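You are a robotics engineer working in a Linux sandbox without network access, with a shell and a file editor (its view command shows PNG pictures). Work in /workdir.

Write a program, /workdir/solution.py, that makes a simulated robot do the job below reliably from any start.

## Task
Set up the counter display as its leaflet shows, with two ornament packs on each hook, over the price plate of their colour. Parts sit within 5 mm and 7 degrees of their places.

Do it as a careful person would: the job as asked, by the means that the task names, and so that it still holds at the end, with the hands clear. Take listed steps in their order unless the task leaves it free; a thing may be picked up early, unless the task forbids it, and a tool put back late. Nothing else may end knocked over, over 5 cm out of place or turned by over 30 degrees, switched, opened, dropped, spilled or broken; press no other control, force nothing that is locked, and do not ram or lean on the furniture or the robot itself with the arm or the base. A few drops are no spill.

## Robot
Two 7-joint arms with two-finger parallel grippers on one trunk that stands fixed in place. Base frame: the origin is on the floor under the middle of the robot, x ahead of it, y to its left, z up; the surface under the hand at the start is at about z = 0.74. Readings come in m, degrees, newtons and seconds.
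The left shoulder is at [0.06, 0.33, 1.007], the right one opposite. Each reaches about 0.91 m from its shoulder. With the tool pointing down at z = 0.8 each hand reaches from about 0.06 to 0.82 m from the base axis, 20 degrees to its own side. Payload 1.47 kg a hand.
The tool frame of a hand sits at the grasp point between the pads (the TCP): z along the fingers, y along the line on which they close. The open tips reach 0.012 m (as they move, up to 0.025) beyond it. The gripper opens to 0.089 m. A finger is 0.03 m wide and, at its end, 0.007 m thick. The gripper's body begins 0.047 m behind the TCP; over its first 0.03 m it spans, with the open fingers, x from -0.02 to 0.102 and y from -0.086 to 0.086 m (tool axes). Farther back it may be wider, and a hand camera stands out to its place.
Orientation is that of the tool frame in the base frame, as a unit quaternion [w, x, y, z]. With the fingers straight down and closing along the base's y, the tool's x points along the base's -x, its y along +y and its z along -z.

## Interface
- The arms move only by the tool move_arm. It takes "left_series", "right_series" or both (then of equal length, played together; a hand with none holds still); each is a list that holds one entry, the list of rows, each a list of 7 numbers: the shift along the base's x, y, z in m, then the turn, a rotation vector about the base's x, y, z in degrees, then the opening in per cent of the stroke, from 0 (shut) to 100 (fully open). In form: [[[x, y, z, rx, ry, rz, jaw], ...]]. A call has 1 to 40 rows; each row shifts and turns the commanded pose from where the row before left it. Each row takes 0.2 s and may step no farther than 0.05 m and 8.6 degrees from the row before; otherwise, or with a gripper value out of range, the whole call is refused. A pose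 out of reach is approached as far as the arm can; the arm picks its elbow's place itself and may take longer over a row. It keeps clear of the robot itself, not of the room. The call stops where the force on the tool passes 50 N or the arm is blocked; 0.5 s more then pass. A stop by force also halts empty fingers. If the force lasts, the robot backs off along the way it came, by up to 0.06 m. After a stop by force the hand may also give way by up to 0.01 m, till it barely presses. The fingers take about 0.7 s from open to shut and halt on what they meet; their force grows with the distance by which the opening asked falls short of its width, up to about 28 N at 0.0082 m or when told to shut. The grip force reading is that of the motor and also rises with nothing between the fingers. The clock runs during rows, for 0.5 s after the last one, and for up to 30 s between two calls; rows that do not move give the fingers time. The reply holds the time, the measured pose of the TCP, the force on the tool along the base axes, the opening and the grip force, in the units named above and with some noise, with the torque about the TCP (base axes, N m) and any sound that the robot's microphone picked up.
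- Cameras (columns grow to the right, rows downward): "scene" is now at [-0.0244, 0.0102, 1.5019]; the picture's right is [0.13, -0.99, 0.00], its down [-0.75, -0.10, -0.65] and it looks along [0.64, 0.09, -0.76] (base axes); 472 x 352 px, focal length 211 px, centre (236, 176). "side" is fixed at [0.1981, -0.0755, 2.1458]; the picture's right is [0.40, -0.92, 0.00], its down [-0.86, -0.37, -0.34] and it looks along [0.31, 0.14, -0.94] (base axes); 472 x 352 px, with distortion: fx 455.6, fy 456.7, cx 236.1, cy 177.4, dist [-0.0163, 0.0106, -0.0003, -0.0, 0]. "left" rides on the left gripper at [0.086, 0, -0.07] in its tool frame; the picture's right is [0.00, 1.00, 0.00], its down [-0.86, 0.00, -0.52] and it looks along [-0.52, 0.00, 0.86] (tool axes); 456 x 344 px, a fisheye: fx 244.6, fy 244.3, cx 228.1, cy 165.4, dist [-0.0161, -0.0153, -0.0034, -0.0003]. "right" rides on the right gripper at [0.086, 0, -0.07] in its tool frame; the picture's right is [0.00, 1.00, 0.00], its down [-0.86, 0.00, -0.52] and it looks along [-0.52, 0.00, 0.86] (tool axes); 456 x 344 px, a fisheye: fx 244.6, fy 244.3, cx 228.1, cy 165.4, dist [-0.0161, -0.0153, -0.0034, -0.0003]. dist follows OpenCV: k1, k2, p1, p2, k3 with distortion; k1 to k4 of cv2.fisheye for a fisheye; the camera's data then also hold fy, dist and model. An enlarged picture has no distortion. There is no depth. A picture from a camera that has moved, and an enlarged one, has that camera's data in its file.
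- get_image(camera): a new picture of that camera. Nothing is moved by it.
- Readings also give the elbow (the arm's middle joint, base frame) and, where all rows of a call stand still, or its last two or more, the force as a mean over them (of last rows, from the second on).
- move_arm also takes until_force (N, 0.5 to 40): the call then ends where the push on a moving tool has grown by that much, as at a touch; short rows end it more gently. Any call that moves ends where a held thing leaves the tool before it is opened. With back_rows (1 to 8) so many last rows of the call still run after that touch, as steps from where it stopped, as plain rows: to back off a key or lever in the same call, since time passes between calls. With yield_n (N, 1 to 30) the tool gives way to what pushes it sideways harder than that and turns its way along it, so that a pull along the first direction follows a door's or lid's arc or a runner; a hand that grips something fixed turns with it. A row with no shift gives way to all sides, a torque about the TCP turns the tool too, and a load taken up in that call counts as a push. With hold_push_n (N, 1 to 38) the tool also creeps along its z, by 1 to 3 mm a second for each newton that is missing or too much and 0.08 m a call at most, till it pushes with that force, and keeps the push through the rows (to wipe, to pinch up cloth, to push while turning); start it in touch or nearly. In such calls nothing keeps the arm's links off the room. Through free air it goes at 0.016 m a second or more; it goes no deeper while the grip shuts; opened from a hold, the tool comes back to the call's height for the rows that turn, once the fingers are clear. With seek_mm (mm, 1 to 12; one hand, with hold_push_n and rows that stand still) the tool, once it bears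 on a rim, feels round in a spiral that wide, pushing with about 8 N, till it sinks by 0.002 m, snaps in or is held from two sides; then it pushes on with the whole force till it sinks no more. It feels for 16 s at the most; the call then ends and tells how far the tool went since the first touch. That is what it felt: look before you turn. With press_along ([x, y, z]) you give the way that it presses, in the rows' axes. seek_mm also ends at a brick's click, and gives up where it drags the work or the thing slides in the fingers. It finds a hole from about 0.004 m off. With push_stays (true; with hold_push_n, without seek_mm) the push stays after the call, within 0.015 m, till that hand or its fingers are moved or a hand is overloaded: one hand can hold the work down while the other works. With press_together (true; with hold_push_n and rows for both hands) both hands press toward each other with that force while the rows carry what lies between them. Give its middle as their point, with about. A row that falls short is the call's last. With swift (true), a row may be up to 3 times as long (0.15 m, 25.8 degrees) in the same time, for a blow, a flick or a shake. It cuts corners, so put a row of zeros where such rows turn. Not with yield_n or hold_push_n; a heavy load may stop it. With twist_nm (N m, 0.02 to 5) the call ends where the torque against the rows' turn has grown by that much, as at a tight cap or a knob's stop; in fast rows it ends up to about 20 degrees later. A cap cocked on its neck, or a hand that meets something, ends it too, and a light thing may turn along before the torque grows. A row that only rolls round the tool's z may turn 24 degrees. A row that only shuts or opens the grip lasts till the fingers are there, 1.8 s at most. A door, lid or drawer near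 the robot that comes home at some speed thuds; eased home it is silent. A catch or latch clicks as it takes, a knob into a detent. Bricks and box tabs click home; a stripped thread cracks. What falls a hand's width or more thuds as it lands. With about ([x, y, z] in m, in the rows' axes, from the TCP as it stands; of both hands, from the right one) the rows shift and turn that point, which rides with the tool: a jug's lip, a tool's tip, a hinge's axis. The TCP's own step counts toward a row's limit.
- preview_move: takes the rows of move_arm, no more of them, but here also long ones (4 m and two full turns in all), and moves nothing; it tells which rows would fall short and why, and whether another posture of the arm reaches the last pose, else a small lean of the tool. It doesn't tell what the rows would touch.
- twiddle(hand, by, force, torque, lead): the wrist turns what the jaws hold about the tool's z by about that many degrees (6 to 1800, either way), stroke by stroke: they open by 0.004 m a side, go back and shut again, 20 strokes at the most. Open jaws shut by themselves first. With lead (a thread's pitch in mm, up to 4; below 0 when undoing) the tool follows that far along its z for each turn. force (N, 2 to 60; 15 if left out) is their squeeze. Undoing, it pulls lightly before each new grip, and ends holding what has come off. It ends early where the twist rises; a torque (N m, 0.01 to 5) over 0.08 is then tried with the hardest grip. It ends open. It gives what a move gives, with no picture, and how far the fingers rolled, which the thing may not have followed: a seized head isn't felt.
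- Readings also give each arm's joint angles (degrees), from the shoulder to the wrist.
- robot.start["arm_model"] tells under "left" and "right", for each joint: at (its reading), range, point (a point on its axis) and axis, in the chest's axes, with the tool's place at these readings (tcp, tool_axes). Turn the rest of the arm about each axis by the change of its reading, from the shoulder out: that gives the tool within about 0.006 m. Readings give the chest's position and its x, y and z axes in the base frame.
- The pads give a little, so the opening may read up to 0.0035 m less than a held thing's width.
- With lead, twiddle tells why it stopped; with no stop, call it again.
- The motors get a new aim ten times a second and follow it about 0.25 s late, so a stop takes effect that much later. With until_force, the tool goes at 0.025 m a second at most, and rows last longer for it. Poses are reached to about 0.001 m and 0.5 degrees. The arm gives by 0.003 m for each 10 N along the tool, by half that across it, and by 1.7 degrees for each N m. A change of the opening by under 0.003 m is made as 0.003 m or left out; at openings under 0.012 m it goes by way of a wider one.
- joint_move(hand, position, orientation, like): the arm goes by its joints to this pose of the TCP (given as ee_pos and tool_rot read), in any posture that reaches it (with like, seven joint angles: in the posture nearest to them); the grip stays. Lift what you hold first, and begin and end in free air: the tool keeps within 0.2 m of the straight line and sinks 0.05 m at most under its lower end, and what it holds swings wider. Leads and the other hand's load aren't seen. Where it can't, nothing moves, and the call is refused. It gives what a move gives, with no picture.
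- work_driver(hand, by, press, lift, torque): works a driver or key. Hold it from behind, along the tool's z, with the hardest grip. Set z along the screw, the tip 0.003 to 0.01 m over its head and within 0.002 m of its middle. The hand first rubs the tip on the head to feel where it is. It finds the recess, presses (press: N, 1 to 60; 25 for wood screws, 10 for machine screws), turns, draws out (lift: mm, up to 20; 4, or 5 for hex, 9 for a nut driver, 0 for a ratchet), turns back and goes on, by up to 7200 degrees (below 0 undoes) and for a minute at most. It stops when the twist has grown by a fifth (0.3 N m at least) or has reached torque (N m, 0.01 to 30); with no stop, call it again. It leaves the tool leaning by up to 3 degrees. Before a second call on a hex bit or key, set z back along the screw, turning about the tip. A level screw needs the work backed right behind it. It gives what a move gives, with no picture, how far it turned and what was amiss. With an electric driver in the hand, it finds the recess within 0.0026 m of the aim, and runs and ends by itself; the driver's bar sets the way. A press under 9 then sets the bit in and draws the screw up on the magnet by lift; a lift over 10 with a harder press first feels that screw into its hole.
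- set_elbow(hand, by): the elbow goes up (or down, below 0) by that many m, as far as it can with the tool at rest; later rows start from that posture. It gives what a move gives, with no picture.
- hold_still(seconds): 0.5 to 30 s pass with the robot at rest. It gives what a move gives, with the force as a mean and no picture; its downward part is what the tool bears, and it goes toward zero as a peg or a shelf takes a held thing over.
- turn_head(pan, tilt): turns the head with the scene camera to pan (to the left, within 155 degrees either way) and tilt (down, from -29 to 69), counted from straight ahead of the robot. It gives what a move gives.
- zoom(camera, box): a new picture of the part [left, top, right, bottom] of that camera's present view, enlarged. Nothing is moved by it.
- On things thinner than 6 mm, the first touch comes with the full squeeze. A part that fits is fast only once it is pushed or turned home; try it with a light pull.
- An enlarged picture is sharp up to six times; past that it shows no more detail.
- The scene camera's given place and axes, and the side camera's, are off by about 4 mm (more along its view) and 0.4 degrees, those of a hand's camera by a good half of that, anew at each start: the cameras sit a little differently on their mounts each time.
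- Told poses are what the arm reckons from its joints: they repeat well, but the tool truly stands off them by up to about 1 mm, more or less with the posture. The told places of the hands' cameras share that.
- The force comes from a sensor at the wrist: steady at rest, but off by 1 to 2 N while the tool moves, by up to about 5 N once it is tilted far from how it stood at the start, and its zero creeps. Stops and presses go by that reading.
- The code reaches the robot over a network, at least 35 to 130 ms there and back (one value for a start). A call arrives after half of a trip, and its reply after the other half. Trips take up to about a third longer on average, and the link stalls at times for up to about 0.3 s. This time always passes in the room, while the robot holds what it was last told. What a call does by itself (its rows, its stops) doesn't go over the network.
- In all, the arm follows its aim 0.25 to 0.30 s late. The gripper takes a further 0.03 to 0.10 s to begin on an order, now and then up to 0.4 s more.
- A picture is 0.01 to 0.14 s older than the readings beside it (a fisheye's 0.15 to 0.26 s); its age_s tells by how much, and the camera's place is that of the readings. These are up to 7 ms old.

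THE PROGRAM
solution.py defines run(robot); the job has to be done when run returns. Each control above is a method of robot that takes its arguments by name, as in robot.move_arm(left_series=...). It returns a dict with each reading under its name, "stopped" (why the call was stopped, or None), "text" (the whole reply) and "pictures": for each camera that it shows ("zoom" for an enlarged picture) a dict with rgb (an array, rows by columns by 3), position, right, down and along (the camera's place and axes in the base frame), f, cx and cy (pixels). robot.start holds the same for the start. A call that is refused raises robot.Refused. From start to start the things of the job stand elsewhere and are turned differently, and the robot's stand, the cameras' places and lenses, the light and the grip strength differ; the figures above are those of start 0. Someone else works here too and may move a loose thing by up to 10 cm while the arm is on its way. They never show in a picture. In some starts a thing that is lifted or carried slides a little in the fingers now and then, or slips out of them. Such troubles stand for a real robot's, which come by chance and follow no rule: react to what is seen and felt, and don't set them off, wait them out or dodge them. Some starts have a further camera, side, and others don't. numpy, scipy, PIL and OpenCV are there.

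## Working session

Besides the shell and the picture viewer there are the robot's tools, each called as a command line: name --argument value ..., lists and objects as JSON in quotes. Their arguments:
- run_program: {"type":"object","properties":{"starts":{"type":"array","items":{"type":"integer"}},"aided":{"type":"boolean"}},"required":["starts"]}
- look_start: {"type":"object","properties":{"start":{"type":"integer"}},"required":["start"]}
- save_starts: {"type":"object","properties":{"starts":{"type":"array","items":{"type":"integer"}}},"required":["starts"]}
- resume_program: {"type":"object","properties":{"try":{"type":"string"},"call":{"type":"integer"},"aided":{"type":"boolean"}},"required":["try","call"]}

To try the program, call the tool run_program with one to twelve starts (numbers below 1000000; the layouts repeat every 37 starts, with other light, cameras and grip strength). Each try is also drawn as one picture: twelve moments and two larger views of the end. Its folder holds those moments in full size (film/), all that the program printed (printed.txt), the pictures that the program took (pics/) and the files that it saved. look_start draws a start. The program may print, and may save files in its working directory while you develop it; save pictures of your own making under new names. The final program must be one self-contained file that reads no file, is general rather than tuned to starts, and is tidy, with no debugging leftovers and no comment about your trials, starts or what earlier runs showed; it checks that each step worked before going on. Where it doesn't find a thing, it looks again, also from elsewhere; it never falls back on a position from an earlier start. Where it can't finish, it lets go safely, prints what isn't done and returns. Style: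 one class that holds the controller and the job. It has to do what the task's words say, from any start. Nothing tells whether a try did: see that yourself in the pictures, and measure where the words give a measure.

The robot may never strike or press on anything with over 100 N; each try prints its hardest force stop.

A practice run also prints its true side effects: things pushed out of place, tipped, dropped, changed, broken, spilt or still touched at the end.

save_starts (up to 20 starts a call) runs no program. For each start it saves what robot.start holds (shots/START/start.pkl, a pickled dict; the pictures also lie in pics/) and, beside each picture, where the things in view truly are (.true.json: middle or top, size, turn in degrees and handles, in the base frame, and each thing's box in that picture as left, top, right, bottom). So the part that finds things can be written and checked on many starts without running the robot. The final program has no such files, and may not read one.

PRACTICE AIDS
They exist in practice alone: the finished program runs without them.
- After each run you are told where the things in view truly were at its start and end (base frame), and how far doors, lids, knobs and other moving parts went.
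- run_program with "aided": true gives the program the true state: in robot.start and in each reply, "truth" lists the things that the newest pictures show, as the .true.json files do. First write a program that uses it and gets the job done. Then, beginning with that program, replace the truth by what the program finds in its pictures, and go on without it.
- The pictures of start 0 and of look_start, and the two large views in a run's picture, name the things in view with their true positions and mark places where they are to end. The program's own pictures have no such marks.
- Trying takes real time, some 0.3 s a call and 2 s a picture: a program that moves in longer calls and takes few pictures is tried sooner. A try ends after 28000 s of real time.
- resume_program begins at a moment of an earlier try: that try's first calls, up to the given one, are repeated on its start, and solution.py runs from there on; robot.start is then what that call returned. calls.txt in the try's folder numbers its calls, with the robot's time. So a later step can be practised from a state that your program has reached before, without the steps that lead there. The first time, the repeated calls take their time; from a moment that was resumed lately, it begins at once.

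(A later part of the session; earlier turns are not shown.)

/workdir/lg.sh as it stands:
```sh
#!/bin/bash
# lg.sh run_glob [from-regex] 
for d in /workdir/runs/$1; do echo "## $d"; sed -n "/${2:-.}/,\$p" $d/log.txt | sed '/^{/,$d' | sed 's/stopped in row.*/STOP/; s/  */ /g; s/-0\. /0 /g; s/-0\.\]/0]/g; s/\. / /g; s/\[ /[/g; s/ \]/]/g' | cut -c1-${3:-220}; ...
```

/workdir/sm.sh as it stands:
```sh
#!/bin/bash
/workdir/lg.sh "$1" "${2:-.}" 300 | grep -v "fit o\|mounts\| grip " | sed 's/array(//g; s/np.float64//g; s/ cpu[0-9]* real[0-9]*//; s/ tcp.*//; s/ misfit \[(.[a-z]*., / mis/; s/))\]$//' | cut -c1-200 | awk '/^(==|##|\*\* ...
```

run_program --starts '[0,10,24]'

```text
start 0: the program ran to its end; ended at 406 s after 308 calls; force stops 0; side effects: none; picture: runs/014_start0/film.png
truly, at the start (base frame, m): display base middle [0.648, 0.062, 0.763], turned -64.0 degrees; slotted upright middle [0.705, 0.427, 0.82], turned -85.0 degrees; slotted upright middle [0.71, 0.357, 0.82], turned 95.0 degrees; notched crossbar middle [0.48, 0.122, 0.755], turned -92.0 degrees; bar hook middle [0.695, 0.489, 0.755], turned 80.0 degrees; snowflake ornament pack middle [0.827, -0.113, 0.778], turned 155.0 degrees; snowflake ornament pack middle [0.451, -0.103, 0.778], turned 127.0 degrees; price plate middle [0.623, 0.385, 0.76], turned -85.0 degrees; bar hook middle [0.427, 0.26, 0.755], turned -179.0 degrees; penguin ornament pack middle [0.879, -0.194, 0.778], turned -78.0 degrees; penguin ornament pack middle [0.644, -0.236, 0.778], turned -140.0 degrees; price plate middle [0.663, 0.388, 0.76], turned -85.0 degrees; bar hook middle [0.772, 0.462, 0.755], turned 14.0 degrees; star ornament pack middle [0.464, -0.192, 0.778], turned -77.0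 degrees; star ornament pack middle [0.638, -0.159, 0.778], turned 75.0 degrees; price plate middle [0.583, 0.382, 0.76], turned -85.0 degrees
truly, at the end (base frame, m): display base middle [0.648, 0.062, 0.763], turned -64.0 degrees; slotted upright middle [0.628, 0.195, 0.827], turned -66.0 degrees; slotted upright middle [0.787, -0.01, 0.824], turned 116.0 degrees; notched crossbar middle [0.669, 0.078, 0.828], turned 109.0 degrees; bar hook middle [0.695, 0.489, 0.755], turned 80.0 degrees; snowflake ornament pack middle [0.827, -0.113, 0.778], turned 155.0 degrees; snowflake ornament pack middle [0.451, -0.103, 0.778], turned 127.0 degrees; price plate middle [0.623, 0.385, 0.76], turned -85.0 degrees; bar hook middle [0.427, 0.26, 0.755], turned -179.0 degrees; penguin ornament pack middle [0.879, -0.194, 0.778], turned -78.0 degrees; penguin ornament pack middle [0.644, -0.236, 0.778], turned -140.0 degrees; price plate middle [0.663, 0.388, 0.76], turned -85.0 degrees; bar hook middle [0.772, 0.462, 0.755], turned 14.0 degrees; star ornament pack middle [0.464, -0.192, 0.778], turned -77.0 degrees; star ornament pack middle [0.638, -0.159, 0.778], turned 75.0 degrees; price plate middle [0.583, 0.382, 0.76], turned -85.0 degrees
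the bar and its place do not show as they should
the bar has not stayed in its place
there is no way to bring the bar to its place
there is no way to bring the bar to its place
there is no way to bring the bar to its place
there is no way to bring the bar to its place
END #308 pics 154 t404 cpu108 real703

start 10: the program ran to its end; ended at 1309 s after 1075 calls; force stops 0; side effects: stand ticket red is still touched; picture: runs/014_start10/film.png
truly, at the start (base frame, m): display base middle [0.437, -0.092, 0.763], turned -90.0 degrees; slotted upright middle [0.531, 0.166, 0.82], turned -98.0 degrees; slotted upright middle [0.522, 0.097, 0.82], turned 82.0 degrees; notched crossbar middle [0.23, -0.031, 0.751], turned 91.0 degrees; bar hook middle [0.41, 0.283, 0.755], turned -176.0 degrees; snowflake ornament pack middle [0.464, -0.289, 0.778], turned -107.0 degrees; snowflake ornament pack middle [0.49, -0.428, 0.778], turned -46.0 degrees; price plate middle [0.443, 0.143, 0.76], turned -98.0 degrees; bar hook middle [0.271, 0.235, 0.755], turned 54.0 degrees; penguin ornament pack middle [0.714, -0.35, 0.778], turned -83.0 degrees; penguin ornament pack middle [0.373, -0.307, 0.778], turned -35.0 degrees; price plate middle [0.482, 0.137, 0.76], turned -98.0 degrees; bar hook middle [0.547, 0.241, 0.755], turned -98.0 degrees; star ornament pack middle [0.551, -0.101, 0.778], turned -162.0 degrees; star ornament pack middle [0.32, -0.36, 0.778], turned -176.0 degrees; price plate middle [0.403, 0.148, 0.76], turned -98.0 degrees
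truly, at the end (base frame, m): display base middle [0.437, -0.092, 0.763], turned -90.0 degrees; slotted upright middle [0.477, 0.036, 0.827], turned -90.0 degrees; slotted upright middle [0.478, -0.22, 0.827], turned 90.0 degrees; notched crossbar middle [0.477, -0.093, 0.893], turned -90.0 degrees; bar hook middle [0.442, -0.018, 0.897], turned -90.0 degrees; snowflake ornament pack middle [0.464, -0.289, 0.778], turned -107.0 degrees; snowflake ornament pack middle [0.49, -0.428, 0.778], turned -46.0 degrees; price plate middle [0.382, -0.017, 0.767], turned -90.0 degrees; bar hook middle [0.443, -0.168, 0.897], turned -90.0 degrees; penguin ornament pack middle [0.714, -0.35, 0.778], turned -83.0 degrees; penguin ornament pack middle [0.373, -0.307, 0.778], turned -35.0 degrees; price plate middle [0.302, 0.614, 1.06], turned -150.0 degrees; bar hook middle [0.443, -0.094, 0.897], turned -90.0 degrees; star ornament pack middle [0.551, -0.101, 0.778], turned -162.0 degrees; star ornament pack middle [0.32, -0.36, 0.778], turned -176.0 degrees; price plate middle [0.403, 0.148, 0.76], turned -98.0 degrees
the plate does not go into its place
the plate does not go into its place
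the plate does not go into its place
the plate does not go into its place
the plate does not go into its place
the plate does not go into its place
END #1075 pics 286 t1309 cpu189 real2439

start 24: the program ran to its end; ended at 1338 s after 1099 calls; force stops 0; side effects: stand ticket red is still touched; picture: runs/014_start24/film.png
truly, at the start (base frame, m): display base middle [0.725, -0.018, 0.763], turned -89.0 degrees; slotted upright middle [0.734, 0.269, 0.82], turned -92.0 degrees; slotted upright middle [0.731, 0.199, 0.82], turned 88.0 degrees; notched crossbar middle [0.568, -0.021, 0.755], turned -83.0 degrees; bar hook middle [0.504, 0.126, 0.755], turned 151.0 degrees; snowflake ornament pack middle [0.522, -0.291, 0.778], turned 5.0 degrees; snowflake ornament pack middle [0.765, -0.211, 0.778], turned -13.0 degrees; price plate middle [0.648, 0.237, 0.76], turned -92.0 degrees; bar hook middle [0.526, 0.4, 0.755], turned 89.0 degrees; penguin ornament pack middle [0.643, -0.217, 0.778], turned -76.0 degrees; penguin ornament pack middle [0.627, -0.303, 0.778], turned -37.0 degrees; price plate middle [0.688, 0.236, 0.76], turned -92.0 degrees; bar hook middle [0.737, 0.401, 0.755], turned 140.0 degrees; star ornament pack middle [0.818, -0.312, 0.778], turned -172.0 degrees; star ornament pack middle [0.498, -0.183, 0.778], turned 131.0 degrees; price plate middle [0.608, 0.239, 0.76], turned -92.0 degrees
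truly, at the end (base frame, m): display base middle [0.725, -0.018, 0.763], turned -89.0 degrees; slotted upright middle [0.763, 0.11, 0.827], turned -89.0 degrees; slotted upright middle [0.767, -0.146, 0.827], turned 91.0 degrees; notched crossbar middle [0.765, -0.018, 0.893], turned -89.0 degrees; bar hook middle [0.73, -0.02, 0.897], turned -89.0 degrees; snowflake ornament pack middle [0.522, -0.291, 0.778], turned 5.0 degrees; snowflake ornament pack middle [0.765, -0.211, 0.778], turned -13.0 degrees; price plate middle [0.668, 0.056, 0.767], turned -88.0 degrees; bar hook middle [0.729, 0.055, 0.897], turned -89.0 degrees; penguin ornament pack middle [0.643, -0.217, 0.778], turned -76.0 degrees; penguin ornament pack middle [0.627, -0.303, 0.778], turned -37.0 degrees; price plate middle [0.303, 0.614, 1.061], turned 30.0 degrees; bar hook middle [0.732, -0.094, 0.897], turned -89.0 degrees; star ornament pack middle [0.818, -0.312, 0.778], turned -172.0 degrees; star ornament pack middle [0.498, -0.183, 0.778], turned 131.0 degrees; price plate middle [0.608, 0.239, 0.76], turned -91.0 degrees
the plate does not go into its place
the plate does not go into its place
the plate does not go into its place
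the plate does not go into its place
the plate does not go into its place
the plate does not go into its place
END #1099 pics 287 t1338 cpu185 real2348
```

```bash
cd /workdir; ./sm.sh "014*" | cut -c1-420 | awk '!/plate red/ || c++<2 || (c>6 && c<9)' | grep -v "SETBACK the plate" | cut -c1-420
```

```text
## /workdir/runs/014_start0 |search o4 False missing [] weak [('hook', [661., 496., 740.]), 0.64, 0.93, 2.17)]
== #80 t83 upright -1 | pick left upright [705 426 745.] w 20 tilt 0 cost 1.8 | mis[1.6, 0.4]
== #111 t156 upright 1 | pick left upright [710 357 745.] w 20 tilt 30 cost 2.2 | mis[1 , 0.6]
== #144 t214 bar 0 | pick left bar [480 122 744.] w 6 tilt 15 cost 2.4 | #176 stop 20.4  | #179 stop 20.4  | #182 stop 18.1  | #183 stop 10.5  | #186 stop 12.0  | #187 stop 10.2  | #190 stop 10.0  | #191 stop 10.3  | #194 stop 10.7  | #195 stop 10.3 
** #204 SETBACK the bar and its place do not show as they should |search o18 False missing [] weak []
== #222 t321 bar 0 | SLIDE 16.0
== #230 t342 bar 0
** #256 SETBACK the bar has not stayed in its place |search o24 False missing [] weak [('bar', [922., 374., 740.]), 0.66, 0.99, 0.35)]
== #272 t375 bar 0
** #272 SETBACK there is no way to bring the bar to its place |search o25 False missing [] weak []
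== #284 t386 bar 0
** #284 SETBACK there is no way to bring the bar to its place |search o26 False missing [] weak []
== #296 t395 bar 0
** #296 SETBACK there is no way to bring the bar to its place |search o27 False missing [] weak []
== #308 t404 bar 0
END #308 pics 154 t404
## /workdir/runs/014_start10 |search o4 False missing [] weak []
== #78 t82 upright -1 | pick left upright [531 166 745.] w 20 tilt 15 cost 1.7 | #103 stop 35.4  | mis[0.4, 0.4]
== #111 t158 upright 1 | pick right upright [521 96 745.] w 20 tilt 0 cost 1.8
== #118 t173 upright 1 | pick right upright [521 100 745.] w 20 tilt 0 cost 1.8
== #122 t182 upright 1 | pick right upright [521 97 745.] w 20 tilt 0 cost 1.8 | #149 stop 2.3  | mis[0.9, 0.4]
== #154 t232 bar 0 | pick right bar [230 -31 740.] w 6 tilt 0 cost 4.4 | #187 stop 1.3  | mis[0.6, 0.7]
== #192 t296 hook blue | pick right hook [411 249 740.] w 12.5 tilt 0 cost 3.0 | #220 stop 3.1  | mis[1.8, 0.5]
== #226 t355 hook red | pick left hook [580 235 740.] w 12.5 tilt 0 cost 3.1 | #255 stop 6.5  | mis[1.1, 1.4]
== #261 t411 hook green | pick right hook [242 255 740.] w 12.5 tilt 15 cost 4.6 | #292 stop 2.9  | mis[1 , 1.9]
== #298 t471 plate blue | pick right plate [440 144 745.] w 4 tilt 15 cost 3.5 | #322 stop 1.7  | mis[0.9, 0.5]
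== #327 t518 plate red | pick left plate [481 137 745.] w 46 tilt 15 cost 4.9 | #359 stop 8.9  | #362 stop 8.4  | #365 stop 8.6  | #368 stop 9.4  | #371 stop 9.4  | #374 stop 9.2  | #383 stop 8.2  | #386 stop 9.1  | #389 stop 8.7  | #392 stop 8.9  | #395 stop 9.3  | #398 stop 8.7  | #407 stop 7.5  | #410 stop 9.1  | #413 stop 9.0  | #416 stop 8.4  | #419 stop 7.9  | #422 stop 8.4  | #431 stop 8.0  | #434 stop 9.1  | 
== #466 t675 plate red | #483 stop 9.4  | #486 stop 8.8  | #489 stop 9.1  | #492 stop 8.9  | #495 stop 9.7  | #498 stop 9.0  | #507 stop 8.3  | #510 stop 9.8  | #513 stop 8.9  | #516 stop 9.4  | #519 stop 7.8  | #522 stop 8.8  | #531 stop 9.0  | #534 stop 8.6  | #537 stop 9.1  | #540 stop 8.3  | #543 stop 9.4  | #546 stop 8.3  | #555 stop 8.9  | #558 stop 8.2  | #561 stop 9.1  | #564 stop 9.1  | #567 stop 9.2  | #570
END #1075 pics 286 t1309
## /workdir/runs/014_start24 |search o4 False missing [] weak []
== #78 t76 upright -1 | pick left upright [733 269 745.] w 20 tilt 15 cost 1.9 | #104 stop 34.2  | #107 stop 34.4  | #110 stop 34.0  | mis[1.3, 0.1]
== #118 t160 upright 1 | pick left upright [730 200 745.] w 20 tilt 60 cost 5.3 | #149 stop 35.0  | mis[1 , 0.4]
== #157 t222 bar 0 | pick right bar [567 -21 744.] w 6 tilt 60 cost 5.5 | mis[0.6, 0.1]
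== #196 t285 hook blue | pick left hook [491 400 740.] w 12.5 tilt 60 cost 4.9 | #226 stop 2.2  | mis[1.4, 0.5]
== #231 t344 hook red | pick left hook [486 96 740.] w 16.0 tilt 30 cost 6.2 | mis[1 , 0.3]
== #266 t396 hook green | aside hook [525 200.] | pick left hook [714 375 740.] w 12.5 tilt 0 cost 8.1 | #288 stop 3.4 
== #293 t444 hook green | pick right hook [526 200 740.] w 16.0 tilt 15 cost 5.5 | #322 stop 2.4  | mis[1.3, 0.6]
== #327 t496 plate blue | pick left plate [648 239 745.] w 4 tilt 30 cost 3.1 | #353 stop 8.2  | #356 stop 8.9  | #359 stop 8.8  | #362 stop 9.0  | #365 stop 8.8  | mis[0.4, 1]
== #373 t562 plate red | pick left plate [688 239 745.] w 46 tilt 15 cost 5.3 | #401 stop 8.4  | #404 stop 7.2  | #407 stop 6.8  | #410 stop 8.4  | #413 stop 7.4  | #416 stop 6.7  | #425 stop 7.0  | #428 stop 7.6  | #431 stop 7.4  | #434 stop 7.4  | #437 stop 7.1  | #440 stop 7.2  | #449 stop 9.1  | #452 stop 8.1  | #455 stop 8.3  | #458 stop 7.3  | #461 stop 8.0  | #464 stop 7.8  | #473 stop 8.0  | #476 stop 9.4  | 
== #506 t710 plate red | #522 stop 9.5  | #525 stop 8.8  | #528 stop 7.3  | #531 stop 9.1  | #534 stop 8.8  | #537 stop 9.1  | #546 stop 8.2  | #549 stop 9.1  | #552 stop 7.6  | #555 stop 7.7  | #558 stop 9.1  | #561 stop 7.9  | #570 stop 8.3  | #573 stop 8.4  | #576 stop 8.4  | #579 stop 8.6  | #582 stop 8.6  | #585 stop 8.3  | #594 stop 7.7  | #597 stop 8.5  | #600 stop 8.5  | #603 stop 8.5  | #606 stop 7.7  | #609
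END #1099 pics 287 t1338
```

```bash
cd /workdir; ./lg.sh "014_start0" "upright 1" 250 | grep "fit o" | head -12
```

```text
 fit o10 upright 0.85/0.52 [-1.1 -1 0 0 0 5.2] wob [0.3]
 fit o11 upright 0.85/0.81 [0 0.3 -0.3 0.3 0.3 -0.3] wob [1.7 1.5]
 fit o12 upright 0.91/1.18 [0.1 -0.3 0.5 0.3 0.5 -0.5] ; base 0.88/1.30 [1.1 -0.4 0 0 0 0] ; upright 0.63/0.26 [0 0 0 0.1 0 -1.6] wob [1.2 1.8 1.7 1.7]
 fit o13 upright 0.91/0.90 [-0.4 -0.2 0.2 0.3 0.5 -0.1] ; base 0.83/0.63 [-0.2 -0.2 -0.1 0 0 0.1] wob [0.9 1.6]
 fit o14 bar 0.85/0.44 [-0.1 -0.5 0 0 0 0.1] wob [0.6]
 fit o15 bar 0.78/0.92 [0 0.4 -1 0.5 0 -0.1] wob [0.3 0.5]
 fit o16 bar 0.82/1.52 [-0.4 0.9 -0.6 2.1 -0.1 0] ; upright 0.89/1.03 [-0.6 0 0 0.4 0.2 0.5] ; upright 0.85/1.17 [-0.3 -0.3 -0.2 -0.3 -0.1 -0.1] wob [1.7 0.2 1.7 0.2 0.4 0.2]
 fit o17 bar 0.61/1.43 [-1.7 -0.8 4.9 -0.3 2.3 -0.1] ; upright 0.92/1.04 [-0.5 0 -0.1 0.3 -0.1 0.5] ; upright 0.48/1.16 [-0.2 -1.2 -0.7 -2.4 1.6 -0.8] wob [5 1.4 2.1 3.5 1.9 3.5]
 fit o19 bar 0.84/0.98 [0.5 1.3 0.6 2.1 -0.4 0] wob [0.6 0.6]
 fit o20 bar 0.84/1.05 [-0.2 0.7 0 0.9 0.2 0.1] wob [0.3 0.3]
 fit o21 bar 0.84/1.71 [-2.9 1.2 1.1 0 0.6 0] ; upright 0.72/0.91 [0 -0.6 -0.2 0.5 0.4 -0.3] ; upright 0.50/1.18 [-1.6 -0.1 0.2 0.3 -0.1 -0.8] wob [0.8 1.8 0.6 1.9 1.6 1.8]
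 fit o22 bar 0.87/1.75 [-4.2 0.5 1.1 -0.1 0.7 0.1] ; upright 0.74/0.92 [-0.3 -0.2 0 0.2 0.3 -0.3] ; upright 0.51/1.15 [-1.1 -0.2 0.6 0.8 -0.2 -1.1] wob [1.3 2.9 0.9 2.9 0.9 2.9]
```

```bash
cd /workdir/dev; wc -l p1.py p2.py p3.py p4.py dbg.py; cat p1.py
```

```text
  323 p1.py
  477 p2.py
  342 p3.py
  441 p4.py
  118 dbg.py
 1701 total
"""Sets up the counter display as its leaflet shows.

Lengths are in millimetres and angles in degrees, except in the calls to the
robot. Poses are 4 x 4 matrices in the base frame. A part's own frame has its
origin in the middle of its foot, x along its width, y to its back and z up.
"""
from itertools import product
from types import SimpleNamespace

import cv2
import numpy as np
from scipy.sparse.csgraph import dijkstra
from scipy.spatial.transform import Rotation


# ------------------------------------------------------------------ geometry

def shift(x=0.0, y=0.0, z=0.0):
    pose = np.zeros(np.broadcast(x, y, z).shape + (4, 4)) + np.eye(4)
    pose[..., 0, 3], pose[..., 1, 3], pose[..., 2, 3] = x, y, z
    return pose


def turn(axis, degrees):
    i, j = {"x": (1, 2), "y": (2, 0), "z": (0, 1)}[axis]
    angle = np.radians(degrees)
    pose = np.zeros(np.shape(angle) + (4, 4)) + np.eye(4)
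    pose[..., i, i] = pose[..., j, j] = np.cos(angle)
    pose[..., j, i], pose[..., i, j] = np.sin(angle), -np.sin(angle)
    return pose


def twist(six):
    """The pose of a shift followed by a rotation vector."""
    pose = shift(*six[:3])
    pose[:3, :3] = Rotation.from_rotvec(six[3:], degrees=True).as_matrix()
    return pose


def difference(start, end):
    """The shift and the rotation vector, in base axes, from one pose to another."""
    rotation = Rotation.from_matrix(end[:3, :3] @ start[:3, :3].T)
    return np.r_[end[:3, 3] - start[:3, 3], rotation.as_rotvec(degrees=True)]


def advance(pose, six):
    """The inverse of difference()."""
    result = twist(six) @ shift(*-pose[:3, 3]) @ pose
    result[:3, 3] += pose[:3, 3]
    return result


def apply(pose, points):
    return np.asarray(points, float) @ pose[:3, :3].T + pose[:3, 3]


def dot(a, b):
    return (a * b).sum(-1)


def norm(vectors):
    return np.sqrt(dot(vectors, vectors))


def unit(vectors):
    return vectors / (norm(vectors)[..., None] + 1e-12)


def grid(*axes):
    return np.stack(np.meshgrid(*axes, indexing="ij"), -1).reshape(-1, len(axes)).astype(float)


def around(limit, step):
    return np.arange(-int(limit / step), int(limit / step) + 1) * step


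inverse = np.linalg.inv
CUBE, UP = grid(*[(0, 1)] * 3) > 0, np.array([0.0, 0, 1])


# -------------------------------------------------------------------- shapes

def block(x, y, z):
    """A box as its low and high corner; a single number is a width about zero."""
    return np.sort([(-a / 2, a / 2) if np.isscalar(a) else a for a in (x, y, z)], axis=1).T


def tube(x, y, outer, inner, z):
    walls = [block(outer, (s * inner / 2, s * outer / 2), z) for s in (-1, 1)]
    walls += [block((s * inner / 2, s * outer / 2), inner, z) for s in (-1, 1)]
    return [wall + (x, y, 0) for wall in walls]


def comb(length, gap, y, z):
    """What is left of a strip that has a gap at each of the display's three columns."""
    ends = [-length / 2] + [x + s * gap / 2 for x in COLUMNS.values() for s in (-1, 1)] + [length / 2]
    return [block(ends[i:i + 2], y, z) for i in range(0, 8, 2)]


def corners(boxes):
    boxes = np.asarray(boxes)
    return np.where(CUBE, boxes[:, 1:], boxes[:, :1]).reshape(-1, 3)


def inside(boxes, points):
    return ((points[:, None] > boxes[:, 0]) & (points[:, None] < boxes[:, 1])).all(2).any(1)


def skin(boxes, step):
    """Points on the faces of boxes."""
    faces = []
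    for low, high in boxes:
        ticks = [np.linspace(a, b, int((b - a) / step) + 2) for a, b in zip(low, high)]
        faces += [grid(*[t[[0, -1]] if k == axis else t for k, t in enumerate(ticks)]) for axis in range(3)]
    return np.unique(np.vstack(faces), axis=0)


def thin(points, cell):
    """One of the points from each cube of a size."""
    return points[np.unique(np.floor(points / cell) @ (1, 4096, 4096 ** 2), return_index=True)[1]]


def gaps(boxes, points, moves, limit):
    """The least distance, up to a limit, between points and boxes, for each of some shifts of the boxes."""
    least = np.full(len(moves), float(limit))
    low, high = boxes[:, 0] + moves.min(0) - limit, boxes[:, 1] + moves.max(0) + limit
    points = points[((points > low.min(0)) & (points < high.max(0))).all(1)]
    for box, near in zip(boxes, ((points > low[:, None]) & (points < high[:, None])).all(2)):
        if near.any():
            local = points[near] - moves[:, None]
            least = np.minimum(least, norm(np.maximum(box[0] - local, local - box[1]).clip(0)).min(1))
    return least


def shape(boxes, rod=(), hole=None, step=1.5):
    """A solid with samples of its edges (place, direction, radius, weight) and of its surface."""
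    boxes, edges = np.array(boxes, float), []
    for (low, high), axis in product(boxes, range(3)):
        count = max(1, int((high - low)[axis] / step))
        ticks = list(zip(low, high))
        ticks[axis] = low[axis] + (np.arange(count) + 0.5) / count * (high - low)[axis]
        points, axes = grid(*ticks), np.roll(np.eye(3), -axis, 0)
        filled = sum(inside(boxes, points + 0.05 * (a * axes[1] + b * axes[2])).astype(int)
                     for a, b in product((-1, 1), repeat=2))
        edges += [np.r_[point, axes[0], 0] for point in points[filled == 1]]
    for a, b in zip(np.array(rod), np.array(rod)[1:]):
        points = np.linspace(a, b, int(norm(b - a) / step))
        edges += [np.r_[point, unit(b - a), s * ROD_RADIUS] for point in points for s in (-1, 1)]
    if hole:
        height, radius, depth = hole
        edges += [[radius * np.cos(a), y, height + radius * np.sin(a), -np.sin(a), 0, np.cos(a), 0]
                  for a in np.radians(np.arange(0, 360, 12)) for y in (-depth, depth)]
    edges = np.array(edges)
    heading = abs(edges[:, 3:6]).argmax(1)
    weights = np.bincount(heading)[heading] ** -0.5  # the few short edges tell as much as the long ones
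    order = np.argsort(np.random.default_rng(0).exponential(size=len(edges)) / weights)
    edges = np.c_[edges, weights / weights.mean()][order]
    faces = skin(boxes, 4 * step)
    bulk = np.array([*boxes, *(np.sort([a, b], 0) + [[-ROD_RADIUS], [ROD_RADIUS]] for a, b in zip(rod, rod[1:]))])
    return SimpleNamespace(boxes=boxes, bulk=bulk, edges=edges, faces=faces,
                           cloud=thin(np.vstack([edges[:, :3], faces]), 3),
                           middle=(faces.min(0) + faces.max(0)) / 2, radius=norm(np.ptp(edges[:, :3], axis=0)) / 2)


TABLE = 740.0
COLUMNS = {"blue": -75.0, "red": 0.0, "green": 75.0}  # as the leaflet shows them, seen from the front
SOCKET, RAIL = (127.5, 40.0), -55.0
FLOOR, SOCKET_TOP, RAIL_TOP = 12.0, 46.0, 19.0
SLOT_FLOOR, NOTCH_FLOOR, CLIP_CEILING = 130.5, 18.0, 16.6
ROD, ROD_RADIUS = [(0, -6.2, 1.5), (0, -66, 1.5), (0, -73, 7.5)], 1.6
HOLE, HOLE_RADIUS = 64.0, 6.6
DEPTHS = {"upright": 34.0, "bar": 19.5, "hook": 20.6, "plate": 7.0}  # how deep each part goes into its seat
FUMBLE = {"upright": (0.5, 0.5), "bar": (0.5, 0.5), "hook": (1.3, 0.5), "plate": (0.7, 0.5)}  # how widely to feel
PACK_DEPTHS = (29.0, 51.0)
PLACES = ([("upright", side) for side in (-1, 1)] + [("bar", 0)]
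          + [(kind, colour) for kind in ("hook", "plate") for colour in COLUMNS]
          + [("pack", (colour, row)) for row in (0, 1) for colour in COLUMNS])
# Where each part meets what bears it, and how far round that to look.
JOINS = {"upright": ([(0, 0, 0)], 22), "bar": ([(-128, 0, 0), (128, 0, 0)], 22), "hook": ([(0, 0, 0)], 24),
         "plate": ([(0, 0, 0)], 28), "pack": ([(0, 0, HOLE)], 70)}
# The height about which each part rocks in its place, and how far it may shift and turn there.
PLAY = {"base": (0, (1, 1, 0.1, 0.02, 0.02, 0.2)), "upright": (17, (0.5, 0.5, 0.2, 0.8, 0.8, 1.5)),
        "bar": (10, (0.8, 1.5, 0.2, 1.5, 0.05, 0.5)), "hook": (CLIP_CEILING, (2, 1.5, 0.8, 4, 2, 3)),
        "plate": (0, (1, 1, 0.5, 5, 1, 1.5)), "pack": (HOLE + HOLE_RADIUS, (2, 3, 2, 4, 4, 8))}
IN_HAND = (2, 0.6, 2, 0.7, 2, 0.7)
MOUNT_PLAY = ((2, 2, 2.5, 0.25, 0.25, 0.25), (4, 4, 6, 0.4, 0.4, 0.4))  # of a hand's camera, and of the head's
RACK_FLOOR, REST_FLOOR = 5.0, 4.0
LEAFLET_LEAN, LEAFLET_DEPTH = 30.0, 172.0

SHAPES = {
    "base": shape([block(290, 130, (0, FLOOR))]
                  + tube(-SOCKET[0], SOCKET[1], 29, 20.6, (FLOOR, SOCKET_TOP))
                  + tube(SOCKET[0], SOCKET[1], 29, 20.6, (FLOOR, SOCKET_TOP))
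                  + [block(220, (RAIL + s * 2.4, RAIL + s * 6), (FLOOR, RAIL_TOP)) for s in (-1, 1)]
                  + comb(220, 47.1, (RAIL - 2.4, RAIL + 2.4), (FLOOR, RAIL_TOP)), step=2),
    "upright": shape([block(20, 20, (0, SLOT_FLOOR)), block((-10, -5), 6.5, (SLOT_FLOOR, 150))]
                     + [block(20, (s * 3.25, s * 10), (SLOT_FLOOR, 150)) for s in (-1, 1)]),
    "bar": shape([block(265, 6, (0, NOTCH_FLOOR))] + comb(263, 19.2, 6, (NOTCH_FLOOR, 22))),
    "hook": shape([block(16, 12.5, (CLIP_CEILING, 30))]
                  + [block(16, (s * 3.35, s * 6.25), (0, CLIP_CEILING)) for s in (-1, 1)], rod=ROD, step=1),
    "plate": shape([block(46, 4, (0, 30))], step=1),
    "pack": shape([block(44, 18, (0, 50)), block(32, 1.7, (50, 76))], hole=(HOLE, HOLE_RADIUS, 0.86)),
    "rack": shape([block(120, (-140, 25), (0, 13.3))]
                  + tube(-35, 0, 34, 23.2, (13.3, 25)) + tube(35, 0, 34, 23.2, (13.3, 25)), step=2),
    "rest": shape([block(180, 40, (0, REST_FLOOR))]
                  + [block((a * 70, a * 90), (b * 4.3, b * 20), (REST_FLOOR, 11))
                     for a, b in product((-1, 1), repeat=2)], step=2),
    "leaflet": shape([block(420, (0, 1), (0, 297))], step=3),
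}
REVERSIBLE = ("bar", "plate", "pack", "rest")
FALLEN = {"upright": [turn("x", 90)], "bar": [turn("x", 90)], "plate": [turn("x", 90)],
          "pack": [turn("x", 90), turn("y", 90)], "hook": [turn("y", 90), turn("y", -90)]}
INVENTORY = ([("base", "white", 1), ("rack", "wood", 1), ("rest", "wood", 1)]
             + [("pack", colour, 2) for colour in COLUMNS] + [("upright", "pale", 2)]
             + [("plate", colour, 1) for colour in COLUMNS] + [("hook", "dark", 3), ("bar", None, 1)])
CREDIBLE = 0.55  # the share of a thing's outline that has to show
AREA, CELL = np.array([(150, 1050), (-620, 680)]), 5


# --------------------------------------------------------------------- robot

SIDES, OTHER = {"left": 1, "right": -1}, {"left": "right", "right": "left"}
UPPER_ARM, FOREARM, WRIST = np.array([[52.5, 0, 293], [-77.5, 0, 342.5], [-76, 0, 246.8]])
PARKED = np.array([-53.0, -20, 2, 118, 1, 82, -111])
JOINT_WEIGHTS = (1, 1, 1, 1, 0.6, 0.6, 0.3)
STROKE = 88.8
# Ways to hold each part: the axis on which the fingers close, the width there, where the pads go, and a cost.
GRIPS = {
    "upright": [(axis, 20, (0, 0, z), cost) for axis in (0, 1) for z, cost in ((125, 0), (95, 0.5))],
    "bar": [(axis, width, (x, 0, 11), abs(x) / 40) for axis, width in ((1, 6), (2, 22)) for x in (0, -37, 37, -95, 95)],
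    "hook": [(1, 12.5, (0, 0, 20), 0), (0, 16, (0, 0, 26), 0)],
    "plate": [(0, 46, (0, 0, 20), 0), (1, 4, (0, 0, 20), 0), (1, 4, (-12, 0, 20), 0.3), (1, 4, (12, 0, 20), 0.3)],
    "pack": [(0, 44, (0, 0, 38), 0), (1, 18, (0, 0, 32), 1)],
}
PAD_SHIFTS = grid((0, -5, 5, -10, 10), [0], (0, -3, -6, -9, -12, -16))
STANDOFF, LIFT, HOVER, FREE = 70.0, 30.0, 7.0, 36.0
PICK_SLACK, PLACE_SLACK = 7.0, 4.0


def tip_depth(opening):
    """How far the fingertips reach beyond the tool's centre."""
    return np.sqrt(55 ** 2 - (opening / 2 - 9) ** 2) - 29.9


def hand_boxes(opening):
    half, tip = opening / 2, tip_depth(opening)
    finger = [(32, (half, half + 7.5), (tip - 10, tip)),
              (32, (half, half + 14), (tip - 38, tip - 10)),
              (30, (half, half + 19), (tip - 50, tip - 38)),
              (30, (0, half + 27), (tip - 75, tip - 50)),
              (24, (0, 57 + 0.36 * opening), (-80, tip - 62))]
    boxes = [block(x, (s * y[0], s * y[1]), z) for x, y, z in finger for s in (-1, 1)]
    return np.array(boxes + [block(50, 104, (-85, -42)), block(76, 104, (-150, -85)), block(90, 90, (-200, -150)),
                             block((74, 108), 28, (-98, -61)), block((30, 85), 14, (-125, -85))])


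LINK_BOXES = [np.array([block((-65, 115), 180, (-50, 355))]),
              np.array([block((-125, 55), 160, (-55, 130)), block((-125, -30), 150, (130, 390))]),
              np.array([block((-122, 45), 140, (-48, 60))])]
TRUNK = np.array([block((-300, 140), 480, (0, 1000)), block((-300, 70), 200, (1000, 1650))])


def edges_of(*things):
    """The places and directions of the edge samples of some things, the most telling first."""
    rows = [np.c_[apply(thing.pose, thing.shape.edges[:, :3]), thing.shape.edges[:, 3:6] @ thing.pose[:3, :3].T,
                  np.linspace(0, 1, len(thing.shape.edges))] for thing in things]
    rows = np.vstack(rows)
    return rows[rows[:, 6].argsort(), :6]


def extent_of(*things):
    return np.vstack([apply(thing.pose, corners(thing.shape.bulk)) for thing in things])


class Setback(Exception):
    """A step did not work; the job can go on after another look."""


class DisplayBuilder:
    def __init__(self, robot):
        self.robot, self.reading = robot, robot.start
        self.things, self.clutter = [], np.zeros((0, 3))
        self.shoulders = {hand: 1000 * (np.array(robot.start["arm_model"][hand]["point"][1])
                                        + robot.start["chest position"]) for hand in SIDES}
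        self.mounts = {camera: np.eye(4) for camera in ("scene", *SIDES)}
        self.lenses = {camera: self.picture(camera, robot.start["pictures"][camera]) for camera in self.mounts}
        self.eyes = {hand: inverse(self.tool(hand)) @ self.lenses[hand].pose for hand in SIDES}
        self.limits = np.array(robot.start["arm_model"]["left"]["range"]).T
        self.aims = {hand: self.tool(hand) for hand in SIDES}
        self.jaws = {hand: self.opening(hand) for hand in SIDES}
        self.loads = {hand: None for hand in SIDES}
        self.grip_tables = {kind: self.grip_table(kind) for kind in GRIPS}
        self.chance = np.random.default_rng(0)

    # -------------------------------------------------------------- readings

    def tool(self, hand):
        pose = shift(*1000 * np.array(self.reading[hand + "_ee_pos"]))
        pose[:3, :3] = Rotation.from_quat(np.roll(self.reading[hand + "_tool_rot"], -1)).as_matrix()
        return pose

    def joints(self, hand):
        return np.array(self.reading[hand + "_joint angles"], float)

    def opening(self, hand):
        return 1000 * self.reading[hand + "_opening"]

    def links(self, hand, joints):
        """The frames of the upper arm, the forearm, the wrist and the tool."""
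        q, side = np.moveaxis(joints, -1, 0), SIDES[hand]
        upper = shift(*self.shoulders[hand]) @ turn("z", -side * q[0]) @ turn("y", q[1]) @ turn("z", -side * q[2])
        fore = upper @ shift(*UPPER_ARM) @ turn("y", q[3])
        wrist = fore @ shift(*FOREARM) @ turn("z", -side * q[4]) @ turn("y", q[5])
        return upper, fore, wrist, wrist @ shift(*WRIST) @ turn("z", 180 - side * q[6])

    def arm_solids(self, hand):
        """An arm as (pose, boxes) pairs."""
        frames = (*self.links(hand, self.joints(hand))[:3], self.tool(hand))
        return list(zip(frames, LINK_BOXES + [hand_boxes(self.opening(hand))]))

    def all(self, kind, colour=None):
        return [thing for thing in self.things if thing.kind == kind and colour in (None, thing.colour)]
```

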